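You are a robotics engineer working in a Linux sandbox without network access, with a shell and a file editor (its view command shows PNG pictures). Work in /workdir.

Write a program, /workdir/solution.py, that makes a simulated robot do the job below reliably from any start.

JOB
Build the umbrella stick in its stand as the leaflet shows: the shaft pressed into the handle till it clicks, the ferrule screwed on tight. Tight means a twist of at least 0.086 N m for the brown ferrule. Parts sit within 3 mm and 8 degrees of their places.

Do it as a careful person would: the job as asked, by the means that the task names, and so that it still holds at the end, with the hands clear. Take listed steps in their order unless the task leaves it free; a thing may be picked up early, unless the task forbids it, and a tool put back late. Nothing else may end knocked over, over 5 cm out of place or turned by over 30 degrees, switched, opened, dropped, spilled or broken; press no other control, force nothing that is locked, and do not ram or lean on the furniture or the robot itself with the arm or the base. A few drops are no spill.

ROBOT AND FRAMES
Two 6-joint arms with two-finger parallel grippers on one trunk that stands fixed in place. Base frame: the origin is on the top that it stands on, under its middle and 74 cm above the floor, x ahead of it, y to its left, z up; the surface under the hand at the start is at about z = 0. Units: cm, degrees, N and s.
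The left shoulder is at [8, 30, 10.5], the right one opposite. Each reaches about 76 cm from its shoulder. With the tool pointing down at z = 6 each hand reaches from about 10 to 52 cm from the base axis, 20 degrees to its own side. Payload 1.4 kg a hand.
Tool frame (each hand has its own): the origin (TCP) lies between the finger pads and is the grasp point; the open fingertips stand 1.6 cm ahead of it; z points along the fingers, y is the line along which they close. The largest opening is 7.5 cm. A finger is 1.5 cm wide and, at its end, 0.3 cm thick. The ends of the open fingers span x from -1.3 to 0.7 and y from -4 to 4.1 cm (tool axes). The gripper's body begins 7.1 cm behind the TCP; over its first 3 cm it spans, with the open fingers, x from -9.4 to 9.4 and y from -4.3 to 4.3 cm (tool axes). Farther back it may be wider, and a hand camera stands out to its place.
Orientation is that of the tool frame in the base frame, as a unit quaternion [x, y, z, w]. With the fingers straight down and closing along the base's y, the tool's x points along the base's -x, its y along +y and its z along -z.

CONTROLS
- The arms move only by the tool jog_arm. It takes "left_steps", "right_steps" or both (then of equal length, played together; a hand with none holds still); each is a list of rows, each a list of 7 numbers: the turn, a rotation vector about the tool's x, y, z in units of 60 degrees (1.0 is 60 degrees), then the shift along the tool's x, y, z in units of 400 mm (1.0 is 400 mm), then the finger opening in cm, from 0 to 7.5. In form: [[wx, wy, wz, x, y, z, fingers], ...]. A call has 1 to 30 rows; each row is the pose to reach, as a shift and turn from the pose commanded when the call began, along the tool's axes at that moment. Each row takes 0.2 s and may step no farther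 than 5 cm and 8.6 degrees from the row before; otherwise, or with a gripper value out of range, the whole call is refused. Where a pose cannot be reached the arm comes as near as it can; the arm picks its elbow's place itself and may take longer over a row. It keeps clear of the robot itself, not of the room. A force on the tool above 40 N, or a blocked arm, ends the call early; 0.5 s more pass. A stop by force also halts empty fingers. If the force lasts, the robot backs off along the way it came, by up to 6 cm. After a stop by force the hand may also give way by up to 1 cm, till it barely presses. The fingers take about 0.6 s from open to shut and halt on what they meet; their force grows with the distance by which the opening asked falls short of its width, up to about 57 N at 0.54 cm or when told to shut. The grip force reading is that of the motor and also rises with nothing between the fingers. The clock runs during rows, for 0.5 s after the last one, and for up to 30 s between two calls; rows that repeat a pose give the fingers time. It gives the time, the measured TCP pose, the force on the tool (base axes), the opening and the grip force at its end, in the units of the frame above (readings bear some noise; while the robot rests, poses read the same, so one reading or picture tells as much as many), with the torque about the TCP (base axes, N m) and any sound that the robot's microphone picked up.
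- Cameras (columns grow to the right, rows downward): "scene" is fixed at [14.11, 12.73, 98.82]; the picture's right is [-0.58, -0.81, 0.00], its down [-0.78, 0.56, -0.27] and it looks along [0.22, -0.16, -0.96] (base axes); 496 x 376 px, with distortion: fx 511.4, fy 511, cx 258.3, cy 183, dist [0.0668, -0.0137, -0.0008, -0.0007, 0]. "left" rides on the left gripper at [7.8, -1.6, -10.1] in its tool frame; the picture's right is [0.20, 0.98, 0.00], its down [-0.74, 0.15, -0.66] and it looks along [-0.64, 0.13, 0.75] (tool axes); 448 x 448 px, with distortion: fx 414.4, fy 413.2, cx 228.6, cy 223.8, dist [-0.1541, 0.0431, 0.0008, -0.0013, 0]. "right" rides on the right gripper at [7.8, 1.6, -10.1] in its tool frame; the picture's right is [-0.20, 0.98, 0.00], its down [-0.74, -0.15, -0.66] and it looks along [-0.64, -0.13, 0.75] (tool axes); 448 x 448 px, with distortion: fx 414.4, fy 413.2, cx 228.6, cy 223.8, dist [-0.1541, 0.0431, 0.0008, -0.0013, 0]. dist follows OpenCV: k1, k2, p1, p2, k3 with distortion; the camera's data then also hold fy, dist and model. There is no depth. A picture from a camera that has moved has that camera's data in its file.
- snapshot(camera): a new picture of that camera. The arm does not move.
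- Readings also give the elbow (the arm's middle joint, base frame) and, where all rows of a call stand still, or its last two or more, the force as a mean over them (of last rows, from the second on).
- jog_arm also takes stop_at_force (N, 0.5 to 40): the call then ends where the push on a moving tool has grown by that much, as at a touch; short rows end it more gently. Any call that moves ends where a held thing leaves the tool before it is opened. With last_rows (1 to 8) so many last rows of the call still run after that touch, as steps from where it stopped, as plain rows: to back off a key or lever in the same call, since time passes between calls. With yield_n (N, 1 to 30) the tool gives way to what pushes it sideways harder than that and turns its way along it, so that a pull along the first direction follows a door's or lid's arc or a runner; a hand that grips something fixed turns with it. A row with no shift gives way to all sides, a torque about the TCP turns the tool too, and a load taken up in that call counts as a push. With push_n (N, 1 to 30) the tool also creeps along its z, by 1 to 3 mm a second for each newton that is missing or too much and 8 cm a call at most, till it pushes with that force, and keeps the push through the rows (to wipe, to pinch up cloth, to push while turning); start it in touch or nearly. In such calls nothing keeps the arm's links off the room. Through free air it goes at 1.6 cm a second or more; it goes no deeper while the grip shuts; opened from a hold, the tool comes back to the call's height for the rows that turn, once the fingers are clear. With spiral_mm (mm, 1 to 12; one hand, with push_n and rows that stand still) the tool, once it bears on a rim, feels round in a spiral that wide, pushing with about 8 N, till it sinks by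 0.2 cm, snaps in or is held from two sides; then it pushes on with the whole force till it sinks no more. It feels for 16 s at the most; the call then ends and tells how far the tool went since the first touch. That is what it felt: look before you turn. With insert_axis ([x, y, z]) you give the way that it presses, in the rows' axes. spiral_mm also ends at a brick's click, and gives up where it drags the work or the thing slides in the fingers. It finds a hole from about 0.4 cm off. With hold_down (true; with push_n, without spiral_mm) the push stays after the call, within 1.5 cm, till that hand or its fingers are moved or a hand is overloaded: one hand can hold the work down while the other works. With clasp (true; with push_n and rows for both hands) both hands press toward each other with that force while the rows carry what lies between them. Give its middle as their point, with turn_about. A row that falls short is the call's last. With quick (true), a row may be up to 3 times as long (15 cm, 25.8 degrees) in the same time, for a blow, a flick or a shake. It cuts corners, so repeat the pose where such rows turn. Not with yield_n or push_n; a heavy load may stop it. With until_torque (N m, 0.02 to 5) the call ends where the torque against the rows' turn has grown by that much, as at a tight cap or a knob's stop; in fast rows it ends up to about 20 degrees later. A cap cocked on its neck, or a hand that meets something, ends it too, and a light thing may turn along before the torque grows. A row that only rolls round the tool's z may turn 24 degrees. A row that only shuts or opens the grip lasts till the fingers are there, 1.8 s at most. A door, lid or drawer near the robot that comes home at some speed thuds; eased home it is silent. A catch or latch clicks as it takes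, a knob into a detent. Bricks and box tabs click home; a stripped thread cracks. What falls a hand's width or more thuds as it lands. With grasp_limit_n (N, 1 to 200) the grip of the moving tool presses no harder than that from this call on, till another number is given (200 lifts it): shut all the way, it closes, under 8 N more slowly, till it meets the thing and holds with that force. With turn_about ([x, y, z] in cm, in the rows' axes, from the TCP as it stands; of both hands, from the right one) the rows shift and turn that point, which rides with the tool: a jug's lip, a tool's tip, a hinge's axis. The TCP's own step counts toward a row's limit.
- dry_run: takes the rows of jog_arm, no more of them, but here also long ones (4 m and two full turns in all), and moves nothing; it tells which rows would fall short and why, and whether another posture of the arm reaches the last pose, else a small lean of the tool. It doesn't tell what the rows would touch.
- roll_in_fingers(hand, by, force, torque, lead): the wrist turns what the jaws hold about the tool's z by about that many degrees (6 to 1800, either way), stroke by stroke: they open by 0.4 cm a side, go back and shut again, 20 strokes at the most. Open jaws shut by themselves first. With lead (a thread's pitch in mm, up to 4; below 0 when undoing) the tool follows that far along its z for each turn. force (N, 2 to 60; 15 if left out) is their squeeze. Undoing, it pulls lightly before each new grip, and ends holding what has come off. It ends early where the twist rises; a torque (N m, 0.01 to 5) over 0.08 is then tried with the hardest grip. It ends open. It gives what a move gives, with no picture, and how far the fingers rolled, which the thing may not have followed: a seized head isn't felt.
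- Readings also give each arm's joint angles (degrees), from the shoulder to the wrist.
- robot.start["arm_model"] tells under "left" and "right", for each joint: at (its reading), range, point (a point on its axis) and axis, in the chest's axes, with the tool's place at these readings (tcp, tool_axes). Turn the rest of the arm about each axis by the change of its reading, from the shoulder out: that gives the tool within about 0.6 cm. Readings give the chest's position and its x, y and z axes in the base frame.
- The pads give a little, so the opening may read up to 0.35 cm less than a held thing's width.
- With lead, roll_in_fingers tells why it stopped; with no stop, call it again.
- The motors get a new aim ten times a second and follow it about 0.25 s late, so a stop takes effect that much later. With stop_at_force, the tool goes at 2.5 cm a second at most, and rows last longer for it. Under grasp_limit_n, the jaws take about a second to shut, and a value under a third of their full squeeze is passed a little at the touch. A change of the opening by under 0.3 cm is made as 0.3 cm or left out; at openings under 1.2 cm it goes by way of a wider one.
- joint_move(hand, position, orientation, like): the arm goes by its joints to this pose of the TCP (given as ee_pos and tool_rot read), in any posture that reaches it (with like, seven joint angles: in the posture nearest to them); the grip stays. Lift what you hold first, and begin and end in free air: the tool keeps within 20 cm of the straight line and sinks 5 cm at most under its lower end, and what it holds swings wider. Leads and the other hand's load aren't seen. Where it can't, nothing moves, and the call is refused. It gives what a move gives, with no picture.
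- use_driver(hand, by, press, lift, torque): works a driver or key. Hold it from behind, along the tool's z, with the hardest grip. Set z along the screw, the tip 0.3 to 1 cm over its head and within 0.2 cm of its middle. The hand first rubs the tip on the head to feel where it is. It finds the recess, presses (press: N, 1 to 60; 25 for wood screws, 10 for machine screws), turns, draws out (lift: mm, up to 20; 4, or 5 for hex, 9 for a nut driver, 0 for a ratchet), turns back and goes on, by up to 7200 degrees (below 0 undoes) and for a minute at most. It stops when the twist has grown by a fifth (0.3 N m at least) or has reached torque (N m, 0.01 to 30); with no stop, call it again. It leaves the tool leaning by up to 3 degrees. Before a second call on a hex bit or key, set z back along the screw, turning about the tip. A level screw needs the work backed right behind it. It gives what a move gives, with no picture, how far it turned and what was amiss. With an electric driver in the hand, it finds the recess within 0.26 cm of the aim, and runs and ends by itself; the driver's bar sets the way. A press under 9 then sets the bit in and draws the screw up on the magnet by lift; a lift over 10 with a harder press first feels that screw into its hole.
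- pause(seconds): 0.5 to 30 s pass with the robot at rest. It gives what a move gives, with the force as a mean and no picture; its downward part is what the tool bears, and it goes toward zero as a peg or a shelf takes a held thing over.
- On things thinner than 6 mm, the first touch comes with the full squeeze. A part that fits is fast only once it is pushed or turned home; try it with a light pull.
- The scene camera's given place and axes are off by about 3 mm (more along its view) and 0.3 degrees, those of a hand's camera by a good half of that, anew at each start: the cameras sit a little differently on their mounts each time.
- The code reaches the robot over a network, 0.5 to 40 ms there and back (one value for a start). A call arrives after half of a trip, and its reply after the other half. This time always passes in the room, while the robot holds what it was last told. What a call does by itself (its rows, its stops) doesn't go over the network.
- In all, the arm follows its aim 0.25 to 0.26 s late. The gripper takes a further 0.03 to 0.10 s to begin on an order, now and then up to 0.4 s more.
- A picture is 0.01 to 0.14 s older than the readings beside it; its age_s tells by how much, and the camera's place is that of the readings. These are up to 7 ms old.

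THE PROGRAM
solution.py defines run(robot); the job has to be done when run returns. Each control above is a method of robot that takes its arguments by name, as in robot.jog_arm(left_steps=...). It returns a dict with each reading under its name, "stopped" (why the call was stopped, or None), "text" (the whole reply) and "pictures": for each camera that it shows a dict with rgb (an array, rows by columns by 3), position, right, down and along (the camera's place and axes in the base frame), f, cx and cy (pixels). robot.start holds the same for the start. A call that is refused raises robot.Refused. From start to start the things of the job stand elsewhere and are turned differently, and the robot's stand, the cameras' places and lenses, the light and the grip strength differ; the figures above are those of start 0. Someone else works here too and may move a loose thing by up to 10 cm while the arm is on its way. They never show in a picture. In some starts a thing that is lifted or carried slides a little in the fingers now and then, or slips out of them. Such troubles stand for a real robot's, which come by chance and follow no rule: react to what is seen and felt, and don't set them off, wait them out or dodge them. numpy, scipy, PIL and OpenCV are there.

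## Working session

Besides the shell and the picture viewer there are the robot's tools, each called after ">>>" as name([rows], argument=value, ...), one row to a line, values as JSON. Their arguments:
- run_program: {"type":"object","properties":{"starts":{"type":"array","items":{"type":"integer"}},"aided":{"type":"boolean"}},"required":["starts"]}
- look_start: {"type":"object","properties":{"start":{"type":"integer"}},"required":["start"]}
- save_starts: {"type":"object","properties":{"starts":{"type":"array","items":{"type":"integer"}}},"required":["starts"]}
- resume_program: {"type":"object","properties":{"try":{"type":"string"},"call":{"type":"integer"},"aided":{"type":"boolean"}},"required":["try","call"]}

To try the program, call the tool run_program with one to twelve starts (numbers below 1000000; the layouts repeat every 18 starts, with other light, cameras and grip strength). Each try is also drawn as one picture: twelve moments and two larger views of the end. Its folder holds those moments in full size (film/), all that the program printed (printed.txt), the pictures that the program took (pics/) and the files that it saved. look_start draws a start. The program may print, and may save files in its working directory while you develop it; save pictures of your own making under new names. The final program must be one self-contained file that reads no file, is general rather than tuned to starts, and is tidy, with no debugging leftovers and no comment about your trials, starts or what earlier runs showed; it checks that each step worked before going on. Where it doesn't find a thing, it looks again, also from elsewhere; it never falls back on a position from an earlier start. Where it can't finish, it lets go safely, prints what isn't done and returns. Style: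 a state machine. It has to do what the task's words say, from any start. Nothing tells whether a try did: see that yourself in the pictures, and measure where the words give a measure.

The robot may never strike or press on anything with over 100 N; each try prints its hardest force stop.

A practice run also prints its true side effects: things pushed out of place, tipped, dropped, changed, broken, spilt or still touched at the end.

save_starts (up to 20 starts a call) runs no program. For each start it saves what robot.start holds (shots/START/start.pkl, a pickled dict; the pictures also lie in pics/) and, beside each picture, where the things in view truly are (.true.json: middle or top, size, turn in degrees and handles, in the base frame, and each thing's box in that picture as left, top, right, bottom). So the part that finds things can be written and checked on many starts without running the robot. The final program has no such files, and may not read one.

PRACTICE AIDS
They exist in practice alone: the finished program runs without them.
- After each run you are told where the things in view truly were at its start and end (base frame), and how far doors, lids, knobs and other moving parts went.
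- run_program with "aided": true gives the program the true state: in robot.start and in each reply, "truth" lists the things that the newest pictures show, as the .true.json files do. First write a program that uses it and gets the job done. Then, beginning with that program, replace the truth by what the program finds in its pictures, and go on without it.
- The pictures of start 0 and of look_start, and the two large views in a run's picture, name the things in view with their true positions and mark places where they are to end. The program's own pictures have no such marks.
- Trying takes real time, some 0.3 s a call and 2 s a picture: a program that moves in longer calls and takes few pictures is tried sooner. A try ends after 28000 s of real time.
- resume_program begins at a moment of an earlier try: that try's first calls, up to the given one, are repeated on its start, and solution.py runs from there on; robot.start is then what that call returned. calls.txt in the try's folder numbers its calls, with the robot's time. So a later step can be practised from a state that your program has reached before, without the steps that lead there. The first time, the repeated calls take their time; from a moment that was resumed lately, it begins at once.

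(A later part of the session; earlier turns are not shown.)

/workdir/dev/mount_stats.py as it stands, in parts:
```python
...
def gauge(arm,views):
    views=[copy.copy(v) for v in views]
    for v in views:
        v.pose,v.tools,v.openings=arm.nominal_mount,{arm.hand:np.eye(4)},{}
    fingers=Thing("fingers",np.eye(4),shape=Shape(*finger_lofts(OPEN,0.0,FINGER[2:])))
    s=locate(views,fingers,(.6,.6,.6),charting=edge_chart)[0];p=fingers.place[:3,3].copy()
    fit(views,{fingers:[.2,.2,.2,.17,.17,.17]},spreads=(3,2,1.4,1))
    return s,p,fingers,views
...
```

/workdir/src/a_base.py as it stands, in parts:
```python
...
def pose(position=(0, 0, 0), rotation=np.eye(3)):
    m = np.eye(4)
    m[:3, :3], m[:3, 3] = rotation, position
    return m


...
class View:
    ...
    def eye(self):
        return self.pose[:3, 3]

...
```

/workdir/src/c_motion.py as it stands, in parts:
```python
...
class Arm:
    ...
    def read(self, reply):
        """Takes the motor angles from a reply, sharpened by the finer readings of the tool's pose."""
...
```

```bash
cd /workdir; sed -n 1,150p src/g_bench.py; cat dev/env.py | head -70
```

```text
# ------------------------------------------------------------------------ what lies on the table

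PEGS = np.array([(x, y, 0.9) for x in (-6.5, 0, 6.5) for y in (-3, 3)])
BOARDS = ("board 1", "board 2")
DISCS = ("washer", "rosette", "cap")
SEARCH_ORDER = ("handle", "rosette", "washer", "cup", "ferrule", "cap", "runner", "notch", "sleeve", "spring")
LIKENESS = collections.defaultdict(lambda: 0.35, handle=0.25, ferrule=0.22)      # score from which a part counts as found

# Where the tool waits out of the scene camera's sight: x, y toward its own side, z, azimuth inward, lean.
PARKING = [(22, 44, 26, -42, 30), (34, -8, 27, 40, 45), (10, 66, 27, -86, 48)]
# Where it goes for the pictures that calibrate it: x, y toward its own side, z, azimuth inward, lean, bank, roll.
TOUR = [(30, 20, 27, 35, 40, 0, 0), (40, 16, 26, 10, 45, 22, -10), (42, 4, 27, 5, 48, -15, 15),
        (33, -3, 26, 10, 38, 10, 0), (36, 7, 15, 20, 20, -18, -12), (40, 12, 13, 40, 35, 15, 12),
        (27, 3, 15, 5, 15, 0, 0), (26, 10, 22, 0, 30, -20, 0), (38, 0, 17, 35, 45, 0, -15)]
# Likewise for pictures of the table from high up.
SCOUTING = [(x, y, 27, azimuth, lean, 0, 112) for x, y, azimuth, lean in (
    (26, 20, 20, 35), (26, 12, 60, 25), (26, 4, 60, 25), (20, -4, 60, 35), (26, -12, 60, 35))]
PATCHES = [(x, y) for y, way in ((0, 1), (16, -1), (30, 1), (-16, -1), (-30, 1)) for x in (14, 30, 44)[::way]]
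MAST = np.linspace((0, 0, 7), (-19, 0, 55), 20), np.full(20, 2.6)       # balls that cover the trunk's mast


def footprint(thing):
    """The upright obstacles that cover a thing."""
    place, points = thing.place, carry(thing.place, thing.shape.points)
    top = points[:, 2].max()
    if thing.name == "stand":
        return [prism(place, (4.2, 5.0), top=0.9), prism(place, (2.34, 2.34), top=top)]
    if thing.name == "board":
        return [prism(place, (10, 6.25), top=top)] + [prism(pose(p), radius=0.4, top=2.2) for p in carry(place, PEGS)]
    centre, size, yaw = cv2.minAreaRect(points[:, :2].astype(np.float32))
    radius = min(size) / 2 * (1.0 if place[2, 2] > 0.7 and thing.name != "handle" else 0.4)
    return [prism(pose([*centre, 0], spin(2, yaw)), np.array(size) / 2 - radius, radius, top)]


class Bench:
    """The things on the table, and the looking that keeps this knowledge fresh."""

    def __init__(self, rig):
        self.rig = rig
        self.things, self.views, self.scenes, self.tried = {}, [], [], []
        self.clutter = np.zeros((0, 3))
        self.misses = collections.defaultdict(list)         # where a hand came for a part and did not see it

    def note(self, key, thing):
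        self.things[key] = thing
        self.rig.obstacles[key] = footprint(thing)

    def forget(self, key):
        self.things.pop(key, None), self.rig.obstacles.pop(key, None)

    @property
    def boards(self):
        return [thing for thing in self.things.values() if thing.name == "board"]

    def support(self, name, point):
        """The height at which a thing rests at a point of the table."""
        for fixture in self.things.values():
            local = carry(inverse(fixture.place), point)[:2]
            if fixture.name == "stand" and np.all(abs(local) < (4.2, 5.0)):
                return 0.8
            if fixture.name == "board" and np.all(abs(local) < (10, 6.25)):
                return 1.9 if name in DISCS and norm(PEGS[:, :2] - local, axis=1).min() < 1.3 else 0.9
        return 0.0

    def lies_flat(self, thing):
        """Whether a disc lies on something that leaves no room under its rim."""
        if thing.name not in DISCS or tilt_of(thing) > 20 or self.is_mounted(thing):
            return False
        return self.support(thing.name, thing.place[:3, 3]) < 1.5

    def is_mounted(self, thing):
        return bool(norm((thing.place - self.things["stand"].place)[:2, 3]) < 1.5 and tilt_of(thing) < 20)

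    def screens(self, name, point):
        """The known things that may hide part of something at a point."""
        return [thing for key, thing in self.things.items()
                if key != name and thing.name != "board" and norm((thing.place[:3, 3] - point)[:2]) < 9]

    def open_table(self, points, margin=0.0):
        """Which points lie in front of the leaflets and beside the robot."""
        free = (prism_distance(points * [1, 1, 0], self.rig.obstacles["robot"]) + [1.5, 1.5, 0, 0, 0]).min(1) > margin
        if self.rig.wall is not None:
            local = carry(inverse(self.rig.wall), points * [1, 1, 0])
            free &= (local[:, 2] > margin) | (local[:, 0] < 2)
        return free

    def unclaimed(self, name, points):
        """Which points lie beside the other known things, plates apart."""
        claimed = [footprint(thing)[-1] for key, thing in self.things.items() if key != name and thing.name != "board"]
        return prism_distance(points * [1, 1, 0], claimed).min(1) > 0.2

    # -- looking

    def parked(self, arm, place=PARKING[0]):
        x, y, z, azimuth, lean = place
        return arm.chain.motors(pose([x, -arm.chain.side * y, z], leaning(arm.chain.side * azimuth, lean)))

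    def is_parked(self, arm):
        return abs(arm.q - self.parked(arm)).max() < 4

    def park(self, arm, place=PARKING[0]):
        self.rig.travel(arm, self.parked(arm, place))

    def covering(self, arm, motors):
        """Balls that cover an arm with room to spare."""
        centres, radii = arm.balls(motors)
        radii[-5:] += (1.0, 2.5, 1.5, 0.5, 0.0)
        return np.vstack([centres[0], arm.chain.base + np.outer([-8, -3, 3], UP)]), np.r_[radii + 0.5, 4.5, 5, 6]

    def scene(self):
        view = self.rig.snapshot()
        view.balls = [self.covering(arm, arm.q) for arm in self.rig.arms] + [MAST]
        return view

    def overview(self, *earlier):
        """Scene pictures that together show as much of the table as can be; what was seen before no longer counts."""
        for arm in self.rig.arms:
            self.park(arm)
        self.views, self.scenes, self.tried = [], [self.scene(), *earlier], []
        grid = np.mgrid[12:52:2, -26:35:2, 0:1].reshape(3, -1).T
        for (k, arm), place in itertools.product(enumerate(self.rig.arms), PARKING[1:]):
            first = self.scenes[0]
            unseen = grid[shadowed(first, grid, first.balls[k]) & ~np.any([in_sight(view, grid) for view in self.scenes], 0)]
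            if np.sum(~shadowed(first, unseen, self.covering(arm, self.parked(arm, place)))) > 15:
                self.park(arm, place)
                self.scenes.append(self.scene())
        for arm in self.rig.arms:
            self.park(arm)

    def tour(self, arm, stops):
        """Hand pictures from some tool poses, each raised as far as the room demands."""
        rig, side, views = self.rig, arm.chain.side, []
        self.park(rig.other(arm))
        for x, y, z, azimuth, lean, bank, roll in stops:
            rotation = spin(2, side * azimuth) @ spin(0, side * bank) @ spin(1, 180 - lean) @ spin(2, side * roll)
            for lift in (0, 4, 8, 12):
                goal = arm.chain.motors(pose([x, -side * y, z + lift], rotation @ spin(1, -1.5 * lift)))
                if goal is not None and rig.clearance(arm, goal, TRAVEL_FLOOR) > 2 and rig.go(arm, goal):
                    views.append(rig.snapshot(arm))
                    break
        return views

    def vantage(self, arm, point, bearing, lean, distance, partner=None, screens=(), margin=2.0):
        """Motor angles that give a camera a free sight of a point, near a wished bearing, lean and distance."""
        options = np.mgrid[-90:91:15, 0:61:12, 0:10:3, -18:10:9].reshape(4, -1).T
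        costs = np.sum(((options - (0, lean, 0, -9)) / (25, 20, 4, 14)) ** 2, 1)
        quads = [carry(thing.place, thing.shape.quads) for thing in screens]
        for (swerve, tilt, extra, dip), cost in zip(options[np.argsort(costs)], np.sort(costs)[:700]):
import pickle,json,sys,os,glob,time
import numpy as np,cv2
sys.path.insert(0,'/workdir/dev')
from lm import mont
def source(names=None):
    fs=sorted(glob.glob('/workdir/src/*.py'))
    return [f for f in fs if 'y_debug' not in f and 'z_' not in f]
G=globals()
for f in source(): exec(compile(open(f).read(),f,'exec'),G)
Rig.log=lambda self,*a:print(*a)
Rig.note=lambda *a:None
Rig.keep=lambda *a:None
np.set_printoptions(precision=2,suppress=True,linewidth=170)
class FakeArm:
    def __init__(s,h): s.hand=h
ARMS={h:FakeArm(h) for h in('left','right')}
NAMES=dict(handle='square blue handle',cup='yellow tip cup',spring='buffer spring',runner='slim runner',sleeve='white stop sleeve',notch='top notch',washer='green felt washer',rosette='red rosette',cap='silver top cap',shaft='short shaft',ferrule='brown ferrule')
def true_thing(T,n):
    t=T[NAMES[n]];return Thing(n,pose([*t['centre'][:2],t['foot_top_z'][0]],spin(2,t['yaw'])))
def overlay(v,things,size=420,centre=None,half=None,screens=(),gam=.7,dots=True):
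    C=[contour(v,t,[o for o in (*things,*screens) if o is not t],3.5) for t in things]
    px=v.project(carry(things[0].seen_at(v),things[0].shape.points))
    c=(px.min(0)+px.max(0))/2 if centre is None else v.project(centre);h=half or max(np.ptp(px,axis=0).max()*.62,14);k=size/(2*h)*(-1 if v.hand else 1)
    M=np.array([[k,0,size/2-k*c[0]],[0,k,size/2-k*c[1]]]);im=cv2.warpAffine(np.ascontiguousarray(v.rgb[...,::-1]),M,(size,size),flags=cv2.INTER_CUBIC);im=(255*(im/255.)**gam).astype(np.uint8)
    if dots:
      for P,p,n,rim in C:
        for a,r in zip(p*k+M[:,2],rim): cv2.circle(im,tuple((a*16).astype(int)),16,(0,255,0) if r else (255,0,255),-1,cv2.LINE_AA,4)
    return im
def load_run(d):
    d=glob.glob(f'/workdir/runs/{d}*')[0] if not d.startswith('/') else d
    start,V,extra=pickle.load(open(d+'/views.pkl','rb'));out=[]
    for i,r in enumerate(V):
        v=View(dict(r['pic'],rgb=cv2.imdecode(r['jpg'],1)));v.given=v.pose.copy();v.pose=r['pose'].copy();v.tag=r['tag'];v.hand=r['hand'];v.arms=r['arms'];v.index=i;v.call=r['call'];v.rec=r
        v.tools={h:a['tool'].copy() for h,a in r['arms'].items()};v.openings={h:a['opening'] for h,a in r['arms'].items()};v.arm=ARMS.get(v.hand)
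        if v.hand: v.opening=r['arms'][v.hand]['opening'];v.motors=r['arms'][v.hand]['q'];v.slack=r['arms'][v.hand]['slack']
        out.append(v)
    return start,out,extra
def show(v): return np.ascontiguousarray(v.rgb[::-1,::-1,::-1] if v.hand else v.rgb[...,::-1])
def section(v,c,half=2.2,z0=-.5,z1=6,ppc=70,grid=True):
    """picture resampled on the vertical plane through c facing the camera"""
    c=np.array(c,float);d=unit(np.r_[(c-v.eye)[:2],0]);r=np.cross(d,UP)
    U,Z=np.meshgrid(np.arange(-half,half,1/ppc),np.arange(z1,z0,-1/ppc))
    P=np.r_[c[:2],0]+U[...,None]*r+Z[...,None]*UP;px=v.project(P).astype(np.float32)
    im=cv2.remap(v.rgb[...,::-1].copy(),px[...,0],px[...,1],cv2.INTER_LANCZOS4)
    im=(255*(im/255.)**.65).astype(np.uint8)
    if grid:
        for z in np.arange(np.ceil(z0*2)/2,z1,.5):
            y=int((z1-z)*ppc)
            for u in np.arange(np.ceil(-half*2)/2,half,.5): cv2.circle(im,(int((u+half)*ppc),y),1,(255,255,0),-1)
            if z%1==0: cv2.putText(im,'%d'%z,(0,y+4),0,.4,(255,255,0),1)
    return im
def recal(start,V,**kw):
    arms=[Arm(h,start) for h in('left','right')];A={a.hand:a for a in arms};C=[v for v in V if v.tag=='cal']
    for v in V:
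        if v.hand:
            v.arm=A[v.hand]
            if v.arm.mount is None: v.arm.mount=v.arms[v.hand]['mount']
    return arms,C
def repose(arms,V):
    for v in V:
        v.tools={a.hand:a.chain.frames(a.chain.links(v.arms[a.hand]['q'])+v.arms[a.hand]['slack'])[0] for a in arms}
        if v.hand: v.pose=v.tools[v.hand]@v.arm.mount
def procr(A,B):
    a,b=A.mean(0),B.mean(0);R=Rotation.align_vectors(B-b,A-a)[0].as_matrix();return pose(b-R@a,R)
def load_shot(n):
    s=pickle.load(open(f'/workdir/shots/{n}/start.pkl','rb'));T={t['name']:t for t in json.load(open(f'/workdir/shots/{n}/pics/000_scene.true.json'))['things']}
    v=View(s['pictures']['scene']);v.hand=None;arms=[Arm(h,s) for h in('left','right')];v.tools={a.hand:a.tool for a in arms};v.openings={a.hand:7.5 for a in arms}
    return s,v,T
SHOTS=sorted(int(d) for d in os.listdir('/workdir/shots'))
def prepared(d):
```

```bash
cd /workdir; sed -n 150,385p src/g_bench.py; sed -n 70,110p dev/env.py
```

```text
        for (swerve, tilt, extra, dip), cost in zip(options[np.argsort(costs)], np.sort(costs)[:700]):
            camera = pose(rotation=leaning(bearing + swerve, tilt)) @ arm.mount
            eye = point - (distance + extra) * camera[:3, :3] @ spin(0, -dip)[:, 2]
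            goal = arm.chain.motors(pose(eye - camera[:3, 3], leaning(bearing + swerve, tilt)), 3.0)
            if (goal is not None and self.rig.clearance(arm, goal, 4.0, partner=partner) > margin
                    and not (quads and blocked(eye, point[None], np.concatenate(quads))[0])):
                return cost, goal
        return np.inf, None

    def sightings(self, point, count=3):
        """The stored hand pictures that show a point best, from different sides."""
        ring = point + circle(1.5, 0, 6)
        views = [view for view in self.views if norm(view.eye - point) < 38 and view.eye[2] > 0.4 * norm(view.eye - point)
                 and in_sight(view, ring).all()]
        chosen = []
        for view in sorted(views, key=lambda view: norm(view.eye - point)):
            if all(angle_between(view.eye - point, other.eye - point) > 18 for other in chosen):
                chosen.append(view)
        return chosen[:count]

    def look(self, point, distance=22.0, lean=5):
        """Takes one more hand picture of a point, from a new side."""
        taken = [heading(point - view.eye) for view in self.sightings(point, 9)]
        taken += [bearing for spot, bearing in self.tried if norm(spot - point) < 3]
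        options = []
        for arm in self.rig.arms:
            radial = heading(point - arm.chain.base)
            for bearing in radial + np.array([0, -50, 50]):
                if all(abs(wrap(bearing - other)) > 30 for other in taken):
                    cost, goal = self.vantage(arm, point, bearing, lean, distance, self.parked(self.rig.other(arm)))
                    options.append((cost + 2 * self.is_parked(arm) + abs(bearing - radial) / 50, goal, arm, bearing))
        _, goal, arm, bearing = min(options, key=lambda option: option[0], default=[None] * 4)
        if goal is not None:
            self.tried.append((point, bearing))
            self.park(self.rig.other(arm))
            if self.rig.go(arm, goal):
                self.views.append(self.rig.snapshot(arm))
        return goal is not None

    # -- finding

    def find_fixture(self, key, views):
        """Finds the stand or a peg board in some pictures, away from the other fixtures. Returns a score with it."""
        others = [self.things[other].place[:2, 3] for other in ("stand", *BOARDS) if other != key and other in self.things]

        def allowed(points):
            apart = [norm(points[:, :2] - point, axis=1) > 9 for point in others]
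            return np.all([points[:, 0] < 50, abs(points[:, 1]) < 32, self.open_table(points, 3.0), *apart], 0)

        score, thing = find_plate(views, key.split()[0], allowed)
        self.rig.log("fixture", key, round(score, 2), thing.place[:3, 3], round(heading(thing.place[:3, 0])), len(views))  #DBG
        fit(views, {thing: [1, 1, 1e-3, 1e-3, 1e-3, 5]})
        return score, thing

    def scout(self):
        """Hand pictures of the table from high up, taken with the arms roughly calibrated."""
        tours = [self.tour(arm, stops) for arm in self.rig.arms for stops in (TOUR, SCOUTING)]
        views = [view for tour in tours for view in tour]
        adjust_arms(self.rig.arms, views, match_views(views))
        return tours[1] + tours[3]

    def find_fixtures(self, thorough):
        """Finds the stand and the boards from above; where that leaves a doubt, the hands look from high up as well."""
        self.rig.tints["scene"], scouting = table_tint(self.scenes), []
        for view in self.scenes:
            view.tint = self.rig.tints["scene"]
        for key in ("stand", *BOARDS):
            options = [self.find_fixture(key, self.scenes)]
            if thorough or options[0][0] < SURE:
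                scouting = scouting or self.scout()
                options.append(self.find_fixture(key, scouting))
            score, thing = max(options, key=lambda option: option[0])
            if score < 0.42:
                raise Trouble(f"the {thing.name} is not to be seen")
            self.note(key, thing)

    def follow_boards(self):
        """Notes where a board that was moved lies now, and moves along what it carries."""
        for key in BOARDS:
            before, (score, now) = self.things[key].place, self.find_fixture(key, self.scenes)
            shift, angle = now.place[:3, 3] - before[:3, 3], wrap(heading(now.place[:3, 0]) - heading(before[:3, 0]), 180)
            if score > 0.75 and (norm(shift) > 0.7 or abs(angle) > 4):
                change = moved(before, shift, spin(2, angle)) @ inverse(before)
                for name, thing in list(self.things.items()):
                    if np.all(abs(carry(inverse(before), thing.place[:3, 3])[:2]) < (10, 6.25)):
                        self.note(name, thing.at(change @ thing.place))

    def calibrate(self):
        """Learns where the hands and cameras truly are. The shaft may stand anywhere on a board meanwhile."""
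        rig, fixtures = self.rig, list(self.things.values())
        rig.obstacles["shaft"] = [prism(board.place, (6.5, 3), 1.0, 18.6) for board in self.boards]
        for arm in rig.arms:
            self.views += self.tour(arm, TOUR)
            for fixture in fixtures:
                point = middle_of(fixture)
                if rig.go(arm, self.vantage(arm, point, heading(point - arm.chain.base), 5, 25)[1]):
                    self.views.append(rig.snapshot(arm))
        spots = adjust_arms(rig.arms, self.views, match_views(self.views))
        for arm in rig.arms:
            own = [view for view in self.views if view.arm is arm]
            rig.tints[arm.hand] = table_tint(own) * [1, 1, 0]
            for view in own:
                view.tint = rig.tints[arm.hand]
        change = level_arms(rig.arms, self.views, fixtures)
        rig.log("calibrated", len(self.views), len(spots), [arm.chain.offset for arm in rig.arms], turn_of(change[:3, :3]), [f.place[:2, 3] for f in fixtures])  #DBG
        scores = [locate(self.views, f.at(f.place), (0.2, 0.2, 0.2), charting=edge_chart)[0] for f in fixtures]
        if min(scores) < 0.4 or norm(turn_of(change[:3, :3])) > 4:
            raise Trouble("the hands' cameras do not agree with the picture from above")
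        rig.wall = find_leaflet(carry(change, spots), rig.random)
        for key, fixture in list(self.things.items()):
            self.note(key, fixture)
        view, given = self.scenes[0], self.scenes[0].pose
        fit([view], {view: [0.5, 0.5, 0.5, 0.4, 0.4, 1.5], **{Thing(f.name, f.place): 1e-3 for f in fixtures}},
            spreads=(6, 4, 3, 2, 1.4, 1))
        rig.scene_error = view.pose @ inverse(given) @ rig.scene_error
        for other in self.scenes:
            other.pose = view.pose

    def find_holder(self):
        """Finds the peg in which the shaft stands; returns whether there is one."""
        def standing(point, views):
            holder, shaft = Thing("holder", pose(point)), Thing("shaft", pose(point))
            scores = [locate(views, holder, (0.4, 0.4, 0.2), (), edge_chart)[0]]
            scores += [locate(views, shaft, (reach, reach, 0), [holder], charting)[0]
                       for reach, charting in ((0.4, colour_chart), (0.2, edge_chart))]
            return np.cbrt(np.prod(scores)), shaft

        pegs = np.vstack([carry(board.place, PEGS) for board in self.boards])
        hints = [standing(peg, [view for view in self.views if norm(view.eye - peg) < 48] + self.scenes)[0] for peg in pegs]
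        self.rig.log("holder", np.sort(hints)[::-1][:4])  #DBG
        for peg in pegs[np.argsort(hints)[:-5:-1]]:
            while len(self.sightings(peg + 3 * UP)) < 2 and self.look(peg + 3 * UP, 24):
                pass
            score, shaft = standing(peg, self.sightings(peg + 3 * UP))
            self.rig.log("holder", peg, score.round(2), shaft.place[:3, 3] - peg)  #DBG
            if score > 0.34:
                self.note("holder", Thing("holder", pose(peg)))
                self.note("shaft", shaft)
                return True
        return False

    def hints(self, name, pictures):
        """Places where pictures hint at a part, the likeliest first."""
        found = []
        for view in pictures:
            def allowed(points):
                return self.open_table(points) & self.unclaimed(name, points) & in_sight(view, points)

            found += hunt(view, name, allowed, self.support, 3 if view.arm else 7)
        distinct = []
        for score, thing in sorted(found, key=lambda option: -option[0]):
            if score > 0.12 and all(norm(middle_of(thing) - point) > 2 for _, point in distinct):
                distinct.append((score, middle_of(thing)))
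        return distinct

    def verify(self, name, point, eager):
        """How well a part at a point explains the hand pictures; if eager, takes those that are missing."""
        for _ in range(3):
            if len(self.sightings(point)) >= 2 or not eager or not self.look(point):
                break
        views = self.sightings(point)
        if not views:
            return 0.0, None
        score, thing = examine(views, name, point, self.support, self.screens(name, point))
        self.rig.log("  verify", name, point, len(views), round(score, 2), middle_of(thing), thing.place[:3, 2])  #DBG
        if not self.unclaimed(name, carry(thing.place, np.outer([0.3, 1, 1.7], thing.shape.middle))).all():
            score *= 0.6
        score *= 0.8 ** sum(norm(spot - middle_of(thing)) < 1.5 for spot in self.misses[name])
        if name == "handle" and score > LIKENESS[name] and tilt_of(thing) > 20:
            self.find_hole(thing)
        return score, thing

    def find_hole(self, handle):
        """Looks at an end of the handle, and turns its frame over if the hole is at the other end than was thought."""
        over = handle.place @ pose(2 * handle.shape.middle, spin(0, 180))
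        ends = [place @ pose(2 * handle.shape.middle) for place in (handle.place, over)]
        for _ in range(5):
            options = [(angle_between(view.eye - end[:3, 3], end[:3, 2]), k, view) for k, end in enumerate(ends)
                       for view in self.views if norm(view.eye - end[:3, 3]) < 40 and in_sight(view, carry(end, circle(1, 0, 8))).all()]
            angle, k, view = min(options, key=lambda option: option[0], default=(90, 0, None))
            if angle < 68:
                seen = handle.at(handle.place)
                locate([view], seen, (0.6, 0.6, 0.6))
                face = moved(ends[k], seen.place[:3, 3] - handle.place[:3, 3])
                light = [sample(shades(view), view.project(carry(face, circle(radius, 0))))[:, 2] for radius in (0.1, 0.3, 0.5, 0.9)]
                self.rig.log("hole", k, angle, np.median(light[3]) - np.min(light[:3]))  #DBG
                if (np.median(light[3]) - np.min(light[:3]) > 0.3) == (k == 1):
                    handle.place = over
                return
            self.look(middle_of(handle), 24, 30)

    def find(self, name, pictures, known=0.0):
        """Looks for a part wherever some pictures hint at it, and notes it if it beats a known score. Returns the score."""
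        hints, best, where = self.hints(name, pictures)[:7], known, None
        self.rig.log("hints", name, [(round(float(s), 2), p[:2].round(0)) for s, p in hints])  #DBG
        for likelihood, point in hints:
            if likelihood < 0.9 * best * hints[0][0]:
                break
            score, thing = self.verify(name, point, best < SURE + 0.1)
            if score > best:
                best, where = score, thing
        if where is not None and len(self.sightings(middle_of(where))) < 2:
            best, where = self.verify(name, middle_of(where), True)
        if best <= max(known, LIKENESS[name]):
            return known
        self.note(name, where)
        return best

    def search(self, name, tour=()):
        """Looks for a part from above, in earlier hand pictures, then patch by patch, till it is plainly found."""
        score, plain = self.find(name, self.scenes), LIKENESS[name] + 0.1
        if score < plain and tour:
            score = self.find(name, tour, score)
        for x, y in PATCHES:
            if score < plain and self.look(np.array([x, y, 1.0]), 30):
                score = self.find(name, self.views[-1:], score)
        return score > 0

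    def find_clutter(self):
        """Notes whatever else the scene pictures show on the table as low obstacles."""
        (x0, y0), (x1, y1) = WORK_AREA
        grid = np.mgrid[x0:x1:1.5, y0:y1:1.5, 1:2].reshape(3, -1).T
        known = [p for thing in self.things.values() for p in footprint(thing)]
        grid = grid[self.open_table(grid, 1.0) & (prism_distance(grid * [1, 1, 0], known).min(1) > 1.5)]
        taken = np.zeros(len(grid), bool)
        for view in self.scenes:
            pixels, mask = view.project(grid), np.ones((view.height, view.width), np.uint8)
            for thing in self.things.values():
                cv2.fillConvexPoly(mask, cv2.convexHull(view.project(carry(thing.place, thing.shape.points)).astype(np.int32)), 0)
            wood = sample(cv2.blur(layers(view, "table")[..., 3], (3, 3)), pixels)
            taken |= (wood < 0.35) & (sample(cv2.erode(mask, np.ones((7, 7))), pixels) > 0) & in_sight(view, grid)
        self.clutter = grid[taken & (prism_distance(grid * [1, 1, 0], self.rig.obstacles["robot"]).min(1) > 3)]

    def mind_clutter(self, point):
        near = self.clutter[norm(self.clutter - point, axis=1) < 16]
        self.rig.obstacles["clutter"] = [prism(pose(cell), radius=1.3, top=2.8) for cell in near]
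def prepared(d):
    s,V,T=load_run(d);T=T.get('T',T);arms,C=recal(s,V);fn=f'/tmp/{d}.pairs'
    if not os.path.exists(fn): pickle.dump(match_views(C),open(fn,'wb'))
    spots=adjust_arms(arms,C,pickle.load(open(fn,'rb')))
    for h in (None,'left','right'):
        t=table_tint([v for v in V if v.hand==h][:9])
        for v in V:
            if v.hand==h: v.tint=t*[1,1,h is None]
    ok=lambda p:(p[:,0]<50)&(abs(p[:,1])<32)
    fx=[hunt(V[0],'stand',ok,True,0,3)[0][1]]+[t for _,t in hunt(V[0],'board',ok,True,0,3)[:2]]
    for t in fx: fit(V[:1],{t:[1,1,1e-3,1e-3,1e-3,5]})
    ch=level_arms(arms,C,fx);repose(arms,V)
    return s,V,T,arms,fx,ch,carry(ch,spots)
def trued(d):
    """run with views aligned to truth by the parts"""
    s,V,T=load_run(d);T=T.get('T',T);arms,C=recal(s,V);fn=f'/tmp/{d}.pairs'
    if not os.path.exists(fn): pickle.dump(match_views(C),open(fn,'wb'))
    adjust_arms(arms,C,pickle.load(open(fn,'rb')));repose(arms,V)
    for h in (None,'left','right'):
        t=table_tint([v for v in V if v.hand==h][:9])
        for v in V:
            if v.hand==h: v.tint=t*[1,1,h is None]
    P=[];Q=[]
    for n in('handle','cup','washer','rosette','cap','sleeve','ferrule'):
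        t=true_thing(T,n);p0=t.place[:3,3].copy();U=[v for v in V if v.hand and norm(v.eye-p0)<38]
        sc,U=locate(U,t,(1.3,1.3,1.3))
        if len(U)>2 and sc>.4: fit(U,{t:[1,1,1,.01,.01,5]});P.append(t.place[:3,3]);Q.append(p0)
    M=procr(np.array(P),np.array(Q))
    for a in arms: a.chain.base,a.chain.footing=carry(M,a.chain.base),M[:3,:3]
    repose(arms,V);return s,V,T,arms,M
def top(v,c,z,half,ppc,yaw=0,stepg=1):
    X,Y=np.meshgrid(np.arange(half,-half,-1/ppc),np.arange(half,-half,-1/ppc),indexing='ij');P=np.stack([X,Y,0*X+z],-1)@spin(2,yaw).T+[c[0],c[1],0];px=v.project(P).astype(np.float32)
    im=cv2.remap(v.rgb[...,::-1].copy(),px[...,0],px[...,1],cv2.INTER_CUBIC)
    for x in np.arange(-int(half),half,stepg):
        for y in np.arange(-int(half),half,stepg): cv2.circle(im,(int((half-y)*ppc),int((half-x)*ppc)),2 if x==y==0 else 1,(0,0,255),-1)
    return im
def load_survey(d):
    s,V,X=load_run(d)
    for i,(p,t,tint) in X.get('poses',{}).items(): V[i].pose,V[i].tools,V[i].tint=p,t,tint
    class R: start=s
    rig=Rig(R);b=Bench(rig);rig.wall=X.get('wall')
```

```bash
cd /workdir; sed -n 110,334p src/f_find.py
```

```text
    """How well both a thing's colour and its edges fit a picture."""
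    colour, edges = (charting(view, thing, reach, screens) for charting in (colour_chart, edge_chart))
    if colour is None or edges is None:
        return None
    line = (np.arange(len(edges[0])) - len(edges[0]) // 2) / colour[1] + len(colour[0]) // 2
    return np.sqrt(edges[0] * sample(np.float32(colour[0]), np.stack(np.meshgrid(line, line), -1))), 1.0


def locate(views, thing, reach, screens=(), charting=colour_chart):
    """Shifts a thing, by up to `reach` along each axis, to where the pictures show it best.

    Returns its score there, from 0 to 1, and the views that had it in sight.
    """
    pitch, most = (0.04, 22) if charting is edge_chart else (0.06, 14 if min(reach) else 24)
    counts = [0 if r == 0 else int(np.clip(r / pitch, 3, most)) for r in reach]
    grid = np.stack(np.meshgrid(*[np.linspace(-1, 1, 2 * n + 1) for n in counts]), -1).reshape(-1, 3)
    scores, used = np.zeros(len(grid)), []
    for view in views:
        middle = carry(thing.seen_at(view), thing.shape.middle)
        if (middle - view.eye) @ view.pose[:3, 2] < 5:
            continue
        shifts = view.project(middle + grid * reach @ thing.frame(view)[:3, :3].T) - view.project(middle)
        chart, step = charting(view, thing, abs(shifts).max(), screens) or (None, None)
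        if chart is not None:
            scores += sample(chart.astype(np.float32), shifts / step + len(chart) // 2)
            used.append(view)
    if not used:
        return 0.0, used
    best = np.argmax(scores * (1 - 0.06 * np.sum((grid * np.sign(reach)) ** 2, 1)))
    thing.place = moved(thing.place, grid[best] * reach)
    return scores[best] / len(used), used


def align(view, hand):
    """Shifts a watching camera so that it shows the fingers of the other hand where they are."""
    tool, opening = view.tools[hand], view.openings.pop(hand)
    fingers = Thing("fingers", tool, shape=Shape(*finger_lofts(opening, 0.0, FINGER[2:])))
    if locate([view], fingers, (1.2, 1.2, 1.2), charting=joint_chart)[0] > 0.25:
        locate([view], fingers, (0.16, 0.16, 0.16), charting=edge_chart)
        view.correct(np.r_[(tool - fingers.place)[:3, 3], 0, 0, 0])
    view.openings[hand] = opening


def find_foot(views, rod, screens):
    """Slides a held rod, which can only have sunk, to where its sides end in the pictures. Returns whether that was far."""
    sunk = carry(inverse(rod.place), TIP)[2] - PARTS[rod.name].grip
    levels, evidence = np.arange(int(20 * max(sunk + 0.5, 0)), -90, -1) * 0.05, 0
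    for view in views:
        axis = carry(rod.seen_at(view), np.outer(levels, UP))
        side = rod.shape.radius * unit(np.cross(axis[0] - axis[1], view.eye - axis))
        pixels = view.project([axis + side, axis - side])
        edges = sample(edge_layers(view)[round(heading(pixels[0, 0] - pixels[1, 0]) / 15) % 12], pixels)
        evidence += in_sight(view, axis, screens) * (np.where(levels > 0, edges.mean(0), edges.min(0)) - 0.25)
    gains = np.cumsum(evidence) - evidence[levels >= 0].sum()
    if gains.max() > 3:
        rod.place = rod.place @ pose(UP * levels[gains.argmax()])
    return gains.max() > 3


def find_anew(views, thing, screens):
    """Moves a thing that fits some picture badly to a clearly better place nearby. Returns whether there is one."""
    scores = [locate([view], thing.at(thing.place), (0.05, 0.05, 0.05), screens, edge_chart) for view in views]
    scores, other = [score for score, used in scores if used] or [1.0], thing.at(thing.place)
    if min(scores) < 0.5 and locate(views, other, (0.9, 0.9, 0.3), screens, edge_chart)[0] > np.mean(scores) + 0.06:
        thing.place = other.place
        return True
    return False


def track(views, held, target, reach):
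    """Finds a held part, which may have slid or turned in the fingers, and its target in two hands' pictures.

    Returns how clearly they show the part.
    """
    align(views[1], held.holder.hand)
    locate(views, target, (reach, reach, 0.3), [held], edge_chart)
    charting, options = colour_chart if held.name == "spring" else edge_chart, []
    slides, step = [(1.1, 0, 0.06), (1.0, 0, 0.3), (0.92, 0, 1.0)], np.clip(30 / held.shape.height, 2.5, 7.5)
    for weight, tilt, span in slides + [(0.88, count * step, 1.0) for count in (-1, 1, -2, 2, -3, 3)]:
        if tilt and (held.name == "spring" or max(option[0] for option in options) > SURE + 0.05):
            break
        option = held.at(moved(held.place, rotation=spin(1, tilt), about=np.zeros(3)))
        score = locate(views, option, (span, min(span, 0.12), span), [target], charting)[0]
        if span > 0.3:
            score = locate(views, option, (0.3, 0.12, 0.3), [target], charting)[0]
        options.append((weight * score, tilt, option.place))
    score, tilt, held.place = max(options, key=lambda option: option[0])
    turning = 3.0 if tilt else 0.3 if held.name == "spring" else 1.0
    doubts = {held: [0.12, 0.05, 0.12, 0.5, turning, 1.0], target: [0.15, 0.15, 0.1, 0.4, 0.4, 1.0], views[1]: 2 * VIEW_DOUBT}
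    for _ in range(3):
        fit(views, doubts, spreads=(2.0, 1.4, 1.0, 0.8))
        if not (held.name == "shaft" and find_foot(views, held, [target]) or find_anew(views, target, [held])):
            break
    return score


def is_tall(name):
    return SHAPES[name].height > 1.5 * SHAPES[name].radius


def tilt_of(thing):
    return angle_between(thing.place[:3, 2], UP)


def middle_of(thing):
    return carry(thing.place, thing.shape.middle)


def postures(name):
    """Turns in which a part may be met, each with how likely it is."""
    tall, turns = is_tall(name), [(spin(2, yaw), 1.0) for yaw in (range(0, 90, 22) if name == "handle" else [0])]
    turns += [(spin(2, yaw) @ spin(1, 90 if tall else 48), 0.9) for yaw in range(0, 360, 20 if tall else 30)]
    return turns + [(np.eye(3), 0.75)] * (not tall)


def resting(name, view, pixel, rotation, support):
    """A thing with its middle at a pixel and its lowest point on whatever supports it there."""
    shape, level = SHAPES[name], 0.6
    rise = -((shape.points - shape.middle) @ rotation[2]).min()
    for _ in range(2):
        level = support(name, view.on_level([pixel], level + rise)[0])
    return Thing(name, pose(view.on_level([pixel], level + rise)[0] - rotation @ shape.middle, rotation))


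def blobs(view, name, allowed, count):
    """Pixels in the middle of patches that have a thing's colour and size, the clearest first."""
    shape, ((x0, y0), (x1, y1)) = SHAPES[name], WORK_AREA
    grid = np.mgrid[x0:x1:0.2, y0:y1:0.2, 0:1].transpose(1, 2, 3, 0)[:, :, 0] + UP * (0.5 + shape.height / 2)
    pixels = view.project(grid)
    chart, size = sample(layers(view, name), pixels)[..., 3] * view.inside(pixels), 3 * shape.radius
    core = cv2.GaussianBlur(chart, (0, 0), size)
    around = [np.roll(core, step, (0, 1)) for step in np.round(circle(3.2 * size, 0, 8)[:, :2]).astype(int)]
    strength = core - (np.sort(around, 0)[-2] if size < 8 else 0)
    peaks = np.argwhere((strength == cv2.dilate(strength, np.ones((int(size) * 4 + 1,) * 2))) & (strength > 0.01))
    peaks = peaks[allowed(grid[tuple(peaks.T)]) & view.inside(pixels[tuple(peaks.T)])] if len(peaks) else peaks
    return [pixels[i, j] for i, j in sorted(peaks, key=lambda peak: -strength[tuple(peak)])[:count]]


def spill(view, thing):
    """The share of a thing's surroundings that has its colour as well; told for bright things and toppled grey ones."""
    toppled = COLOURS[thing.name] is GREY and tilt_of(thing) > 20
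    if not toppled and thing.name not in ("handle", "cup", "washer", "rosette"):
        return 0.0
    pixels, ways = view.project(carry(thing.place, thing.shape.points)), circle(1, 0, 24)[:, :2]
    centre, gap = pixels.mean(0), 0.5 * view.focal[0] / norm(middle_of(thing) - view.eye) + 1
    around = centre + ways * (((pixels - centre) @ ways.T).max(0) + gap)[:, None]
    return max(0.0, sample(layers(view, thing.name), around)[:, 3].mean() - 0.12 * toppled)


def hunt(view, name, allowed, support, count):
    """The places in a picture that look most like a thing, best first, with their scores."""
    found, reach = [], 0.5 + 0.25 * SHAPES[name].radius
    for pixel in blobs(view, name, allowed, count):
        options = [(resting(name, view, pixel, rotation, support), weight) for rotation, weight in postures(name)]
        options = [(weight * locate([view], thing, (reach, reach, 0))[0], thing) for thing, weight in options]
        score, thing = max(options, key=lambda option: option[0])
        found.append((score * (1 - spill(view, thing)) ** 2, thing))
    return sorted(found, key=lambda option: -option[0])


def find_plate(views, name, allowed):
    """How clearly a plain rectangular plate stands out from the table on all four sides, and the plate where it does so best."""
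    pitch, middle, gap = 0.25, np.array([30.0, 0.0, 0.7]), 3
    line = np.arange(-170, 171) * pitch
    cells = np.stack(np.meshgrid(line, line, 0.0), -1)[:, :, 0]
    size, coarse, charts = cells.shape[:2], cells[::4, ::4].reshape(-1, 3) + middle, []

    def spread_out(flags):
        return cv2.resize(np.float32(flags).reshape(cells[::4, ::4].shape[:2]), size)

    for view in views:
        shade, seen = sample(shades(view), view.project(cells + middle)), spread_out(in_sight(view, coarse))
        gaudy = np.any(abs(shade - (0.2, 0.35, 0))[..., :2] > (0.4, 0.55), -1)
        charts.append(np.float32(np.dstack([shade @ CONTRASTS[name], seen, gaudy * seen])))
    free, options = spread_out(allowed(coarse)), []
    halves = np.round(SHAPES[name].points[:, :2].max(0) / pitch).astype(int)
    for yaw in range(0, 180, 3):
        matrix = cv2.getRotationMatrix2D((size[0] // 2,) * 2, yaw, 1.0)
        score, *images = (cv2.warpAffine(chart, matrix, size) for chart in (free, *charts))
        inside = cv2.blur(sum(images), (2 * halves).tolist())
        score *= (1 - inside[..., 2] / (inside[..., 1] + 0.01)) ** 6
        for axis, way in itertools.product((0, 1), (1, -1)):
            sums = 0
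            for image in images:
                inner, outer = (np.roll(image, -way * (halves[axis] + step), 1 - axis) for step in (-gap, gap))
                seen = inner[..., 1] * outer[..., 1]
                sums += np.dstack([np.clip(inner[..., 0] - outer[..., 0] - 0.3, 0, 1) * seen, seen])
            sums = cv2.blur(sums / np.maximum(sums[..., 1:], 1), np.where([axis, 1 - axis], 2 * halves - 1, 1).tolist())
            score *= (sums[..., 0] + 0.015) / (sums[..., 1] + 0.06)
        cell = np.unravel_index(score.argmax(), score.shape)
        options.append((score[cell] ** 0.25, Thing(name, pose((spin(2, yaw) @ cells[cell] + middle) * [1, 1, 0], spin(2, yaw)))))
    return max(options, key=lambda option: option[0])


def right_wall(views, thing):
    """From 0.4 to 1: how well the wall of the spring or the sleeve, which are alike in outline, is ribbed or smooth."""
    if thing.name not in ("spring", "sleeve"):
        return 1.0
    wall, ribs = np.vstack([circle(thing.shape.radius, z) for z in np.linspace(0.1, 0.9, 20) * thing.shape.height]), []
    for view in views:
        facing = wall[unit(wall[:, :2]) @ unit(carry(inverse(thing.place), view.eye)[:2]) > 0.6]
        ribs.append(sample(ribbing(view, thing), view.project(carry(thing.place, facing))).mean())
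    return np.interp(np.mean(ribs), [0.1, 0.22], [0.4, 1] if thing.name == "spring" else [1, 0.4])


def examine(views, name, point, support, screens=()):
    """The pose in which a part that rests near a point best explains some pictures, and its score."""
    shape, options, results = SHAPES[name], [], []
    for rotation, weight in postures(name):
        if weight < 1 and max(option[0] for option in options) > SURE + 0.1:
            break
        rise = -((shape.points - shape.middle) @ rotation[2]).min()
        thing = Thing(name, pose([*point[:2], support(name, point) + rise + 0.1] - rotation @ shape.middle, rotation))
        options.append((weight * locate(views, thing, (1.4, 1.4, 0.35), screens)[0], weight, thing))
    cameras = {view: VIEW_DOUBT for view in views}
    for _, weight, thing in sorted(options, key=lambda option: -option[0])[:4]:
        tilt = 1e-3 if weight == 1 or name == "notch" else 12
        found = fit(views, {thing: [0.3, 0.3, 0.15, tilt, tilt, 12], **cameras}, screens, keep=False)
        if tilt > 1 and tilt_of(thing) < (20 if is_tall(name) else 6):
            thing.place = moved(thing.place, rotation=swing(thing.place[:3, 2], UP), about=middle_of(thing))
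        scores = [locate([view], thing.at(thing.place), (0.15, 0.15, 0.15), screens) for view in views]
        score = np.mean([score for score, used in scores if used] or 0)
        results.append((np.sqrt(weight) * score * (0.3 + np.mean([share for share, _ in found.values()])), score, thing))
    _, score, thing = max(results, key=lambda result: result[0])
    return score * right_wall(views, thing) * (1 - np.mean([spill(view, thing) for view in views])) ** 3, thing
```

```bash
cd /workdir; python - <<'E'
s=open('dev/mount_stats.py').read()
s=s.replace("{arm.hand:np.eye(4)},{}","{arm.hand:np.eye(4),'far':pose([0,0,-500.])},{'far':7.5}")
open('dev/mount_stats.py','w').write(s)
E
time OMP_NUM_THREADS=1 python dev/mount_stats.py 030 031 033 2>&1 | head -40; cat src/b_shapes.py | head -140
```

```text
left median diff [-0.04 -0.03  0.24] mad [0.07 0.07 0.08] finger mean/std [-0.   -0.05  0.24] [0.19 0.11 0.2 ] bundle [ 0.   -0.03  0.07] [0.2  0.16 0.21]
right median diff [-0.01 -0.    0.26] mad [0.06 0.08 0.08] finger mean/std [ 0.05 -0.01  0.14] [0.14 0.11 0.15] bundle [ 0.06 -0.   -0.12] [0.15 0.13 0.14]
033_start367 left 0.38 [0.14 0.02 0.13] [ 0.21 -0.65  0.83] [0.41 0.9  1.3 ] [-0.59 -0.09  0.15] 1.1
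030_start343 left 0.28 [ 0.14 -0.09 -0.28] [-0.18  0.15  0.27] [2.26 1.86 0.19] [ 0.27 -0.   -0.04] 1.1
033_start374 left 0.23 [ 0.02 -0.08 -0.42] [-0.23  0.18  0.13] [ 1.63  1.3  -0.48] [-0.16 -0.11 -0.03] 1.2
030_start348 left 0.3 [ 0.18 -0.07  0.2 ] [ 0.2   0.02 -0.38] [-0.64  2.03 -2.19] [ 0.09 -0.19 -0.01] 1.1
033_start369 right 0.35 [ 0.06 -0.05  0.26] [ 0.5  -0.03 -0.06] [0.39 0.55 0.5 ] [-0.05  0.33  0.02] 1.2
033_start371 left 0.28 [ 0.09 -0.1   0.38] [-0.24  0.15  0.18] [-4.33 -0.05 -2.03] [ 0.06  0.02 -0.03] 1.2
030_start345 right 0.35 [ 0.35 -0.07  0.24] [ 0.34 -0.21 -0.17] [1.43 1.64 2.72] [-0.05  0.17  0.06] 1.2
030_start335 left 0.28 [0.05 0.16 0.48] [0.34 0.11 0.16] [-0.18  0.05  0.41] [-0.07 -0.05 -0.03] 1.4
[0.23 0.25 0.25 0.28 0.28]


# ------------------------------------------------------------------------------------ shapes

def circle(radius, z, corners=32):
    angles = np.arange(corners) * 2 * np.pi / corners
    return np.c_[radius * np.cos(angles), radius * np.sin(angles), np.full(corners, z)]


def oblong(half_x, half_y, z, rounding=0.0, corners=4):
    """A level rectangle with rounded corners."""
    per = corners // 4
    angles = rad(np.repeat([0, 90, 180, 270], per) + np.tile(np.linspace(0, 90, per) if per > 1 else 45, 4))
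    signs = np.repeat([(1, 1), (-1, 1), (-1, -1), (1, -1)], per, 0)
    flat = signs * (half_x - rounding, half_y - rounding) + rounding * np.c_[np.cos(angles), np.sin(angles)]
    return np.c_[flat, np.full(corners, z)]


def lathe(*profile, corners=32):
    """A round solid; its profile of (radius, height) runs outward, up and inward again."""
    return np.array([circle(radius, z, corners) for radius, z in profile])


def crown(radius, *heights):
    """The profile of two flanges on a hub, with a groove between them."""
    radii = 0.685, radius, radius, 0.85, 0.85, radius, radius, 0.685
    return zip(radii, np.repeat(heights, (2, 2, 2, 1, 1)))


def block(half_x, half_y, bottom, top):
    return np.array([oblong(0, 0, bottom), oblong(half_x, half_y, bottom), oblong(half_x, half_y, top), oblong(0, 0, top)])


def blocked(eye, points, quads):
    """Which points lie hidden from the eye behind one of some flat four-sided faces."""
    corners, sights = quads - eye, points - eye
    normals = np.cross(corners[:, 2] - corners[:, 0], corners[:, 3] - corners[:, 1])
    heights = np.sum(normals * corners.mean(1), 1)
    front = heights < -1e-9
    corners, normals, heights = corners[front], normals[front], heights[front]
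    hit = sights @ normals.T * (1 - 0.06 / norm(sights, axis=1, keepdims=True)) < heights
    for k in range(4):
        hit &= sights @ np.cross(corners[:, k - 1], corners[:, k]).T <= 1e-9
    return hit.any(1)


class Shape:
    """A surface made of lofts; a loft is a closed run of rings (rings, corners, 3)."""

    def __init__(self, *lofts):
        self.lofts, quads, edges = lofts, [], []
        for a in lofts:
            b, d = np.roll(a, -1, 1), np.roll(a, -1, 0)
            c = np.roll(b, -1, 0)
            normals = unit(np.cross(c - a, d - b))
            quads.append(np.stack([a, b, c, d], 2).reshape(-1, 4, 3))
            edges.append(np.stack([a, b, normals, np.roll(normals, 1, 0)], 2).reshape(-1, 4, 3))
            edges.append(np.stack([a, d, normals, np.roll(normals, 1, 1)], 2).reshape(-1, 4, 3))
        quads, edges = np.concatenate(quads), np.concatenate(edges)
        self.quads = quads[norm(np.cross(quads[:, 2] - quads[:, 0], quads[:, 3] - quads[:, 1]), axis=1) > 1e-6]
        self.edges = edges[(norm(edges[:, 1] - edges[:, 0], axis=1) > 1e-6) & (norm(edges[:, 2:], axis=2).min(1) > 0.5)]
        self.points = self.quads.reshape(-1, 3)
        self.height = self.points[:, 2].max()
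        self.radius = norm(self.points[:, :2], axis=1).max()
        self.middle = UP * self.height / 2
        size = max(self.radius, 0.6)
        self.balls = np.array([(0, 0, z, size) for z in np.linspace(0, self.height, int(self.height / size) + 3)[1:-1]])

    def outline(self, eye, spacing):
        """Points on the rims and creases that show from an eye, their tangents, and their outward directions."""
        a, b, one, two = self.edges.transpose(1, 0, 2)
        facing = np.sum(one * (eye - a), 1) > 0, np.sum(two * (eye - a), 1) > 0
        rim = facing[0] != facing[1]
        chosen = np.flatnonzero(rim | facing[0] & (np.sum(one * two, 1) < 0.77))
        lengths = norm(np.cross((b - a)[chosen], unit(eye - a[chosen])), axis=1)
        ends = np.cumsum(lengths)
        marks = np.linspace(0, ends[-1], int(np.clip(ends[-1] / spacing, 24, 500)), endpoint=False) + 1e-4
        k = np.searchsorted(ends, marks)
        share, k = ((ends[k] - marks) / lengths[k])[:, None], chosen[k]
        points, outward = a[k] + share * (b - a)[k], unit(one[k] + two[k])
        seen = ~blocked(eye, points + 0.02 * outward, self.quads)
        return points[seen], unit(b - a)[k][seen], outward[seen], rim[k][seen]

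    def skin(self, eye, count):
        """Points spread over the surface that shows from an eye."""
        q, random = self.quads, np.random.default_rng(0)
        areas = np.maximum(np.sum(np.cross(q[:, 2] - q[:, 0], q[:, 3] - q[:, 1]) * unit(eye - q[:, 0]), 1), 0)
        q = q[np.searchsorted(np.cumsum(areas), (np.arange(count) + 0.5) / count * areas.sum())]
        u, v = random.random((2, count, 1))
        points = (1 - v) * (q[:, 0] + u * (q[:, 1] - q[:, 0])) + v * (q[:, 3] + u * (q[:, 2] - q[:, 3]))
        return points[~blocked(eye, points, self.quads)]


FINGER = ((-7.2, -9.4, 0.85, 2.6), (-5.5, -9.0, 0.8, 2.5), (-3.9, -5.63, 0.64, 1.85), (0.1, -1.9, 0.61, 0.55),
          (1.66, -0.54, 0.62, 0.3))        # sections along the tool's z: z, from x, to x, thickness


def finger_lofts(opening, margin=0.0, sections=FINGER):
    rings = [oblong((front - back) / 2 + margin, thick / 2 + margin, z + margin * (z > 1))
             + [(front + back) / 2, (opening + thick) / 2, 0] for z, back, front, thick in sections]
    finger = np.array([rings[0].mean(0) + 0 * rings[0], *rings, rings[-1].mean(0) + 0 * rings[0]])
    return finger, (finger * [1, -1, 1])[:, ::-1]


@functools.lru_cache(None)
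def finger_quads(opening, margin):
    """The faces of a gripper's fingers and body in its tool frame, a little too large."""
    body = block(5.2, 4.4, -10, -6.9) - [4.3, 0, 0], block(3, 3, -20, -10) - [4.4, 0, 0]
    return Shape(*finger_lofts(opening, margin), *body).quads


SHAPES = {
    "stand": Shape(block(4.2, 5.0, 0, 0.8),
                   np.array([oblong(h, h, z) for h, z in ((2.34, 0.8), (2.34, 3.25), (1.73, 3.25), (1.55, 2.95), (1.55, 0.8))])),
    "board": Shape(block(10, 6.25, 0, 0.9)),
    "holder": Shape(lathe((0, 0), (1.2, 0), (1.2, 3.0), (0, 3.0))),
    "handle": Shape(np.array([oblong(0, 0, 0, 0, 32), oblong(1.3, 1.3, 0, 0.65, 32), oblong(1.5, 1.5, 0.4, 0.75, 32),
                              oblong(1.5, 1.5, 5.0, 0.75, 32), oblong(1.35, 1.35, 5.6, 0.7, 32),
                              circle(0.42, 5.6), circle(0.42, 2.6), circle(0, 2.6)])),
    "shaft": Shape(lathe((0, 0), (0.385, 0), (0.385, 13.4), (0.29, 13.4), (0.29, 17.5), (0, 17.5), corners=24)),
    "cup": Shape(lathe((0.43, 0), (1.3, 0), (1.62, 0.36), (1.84, 0.68), (1.9, 0.9), (1.9, 1.8), (1.68, 1.8), (1.68, 1.0),
                       (1.2, 0.27), (0.43, 0.27))),
    "spring": Shape(lathe((0, 0), (0.6, 0), (0.6, 2.6), (0, 2.6))),
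    "runner": Shape(lathe((0.44, 0), (0.68, 0), (0.68, 0.15), (0.54, 0.45), (0.54, 1.3), (0.685, 1.57),
                          *crown(1.11, 3.45, 3.67, 3.9, 4.23, 4.4), (0.44, 4.4))),
    "sleeve": Shape(lathe((0.44, 0), (0.68, 0), (0.68, 2.2), (0.44, 2.2))),
    "notch": Shape(lathe((0.32, 0), (0.685, 0), *crown(1.17, 0.5, 0.71, 0.935, 1.2, 1.3), (0.32, 1.3))),
    "washer": Shape(lathe((0.33, 0), (1.4, 0), (1.4, 0.3), (0.33, 0.3))),
    "rosette": Shape(lathe((0.33, 0), (1.86, 0), (1.86, 0.3), (0.33, 0.3))),
    "cap": Shape(lathe((0.32, 0), (1.6, 0), (1.6, 0.36), (1.42, 0.58), (1.15, 0.71), (0.8, 0.8), (0.32, 0.84))),
    "ferrule": Shape(lathe((0, 0), (0.795, 0), (0.795, 1.8), (0.66, 2.8), (0.5, 3.6), (0.4, 3.8), (0, 3.8))),
}
real	1m10.306s
user	2m9.770s
sys	0m2.476s
```

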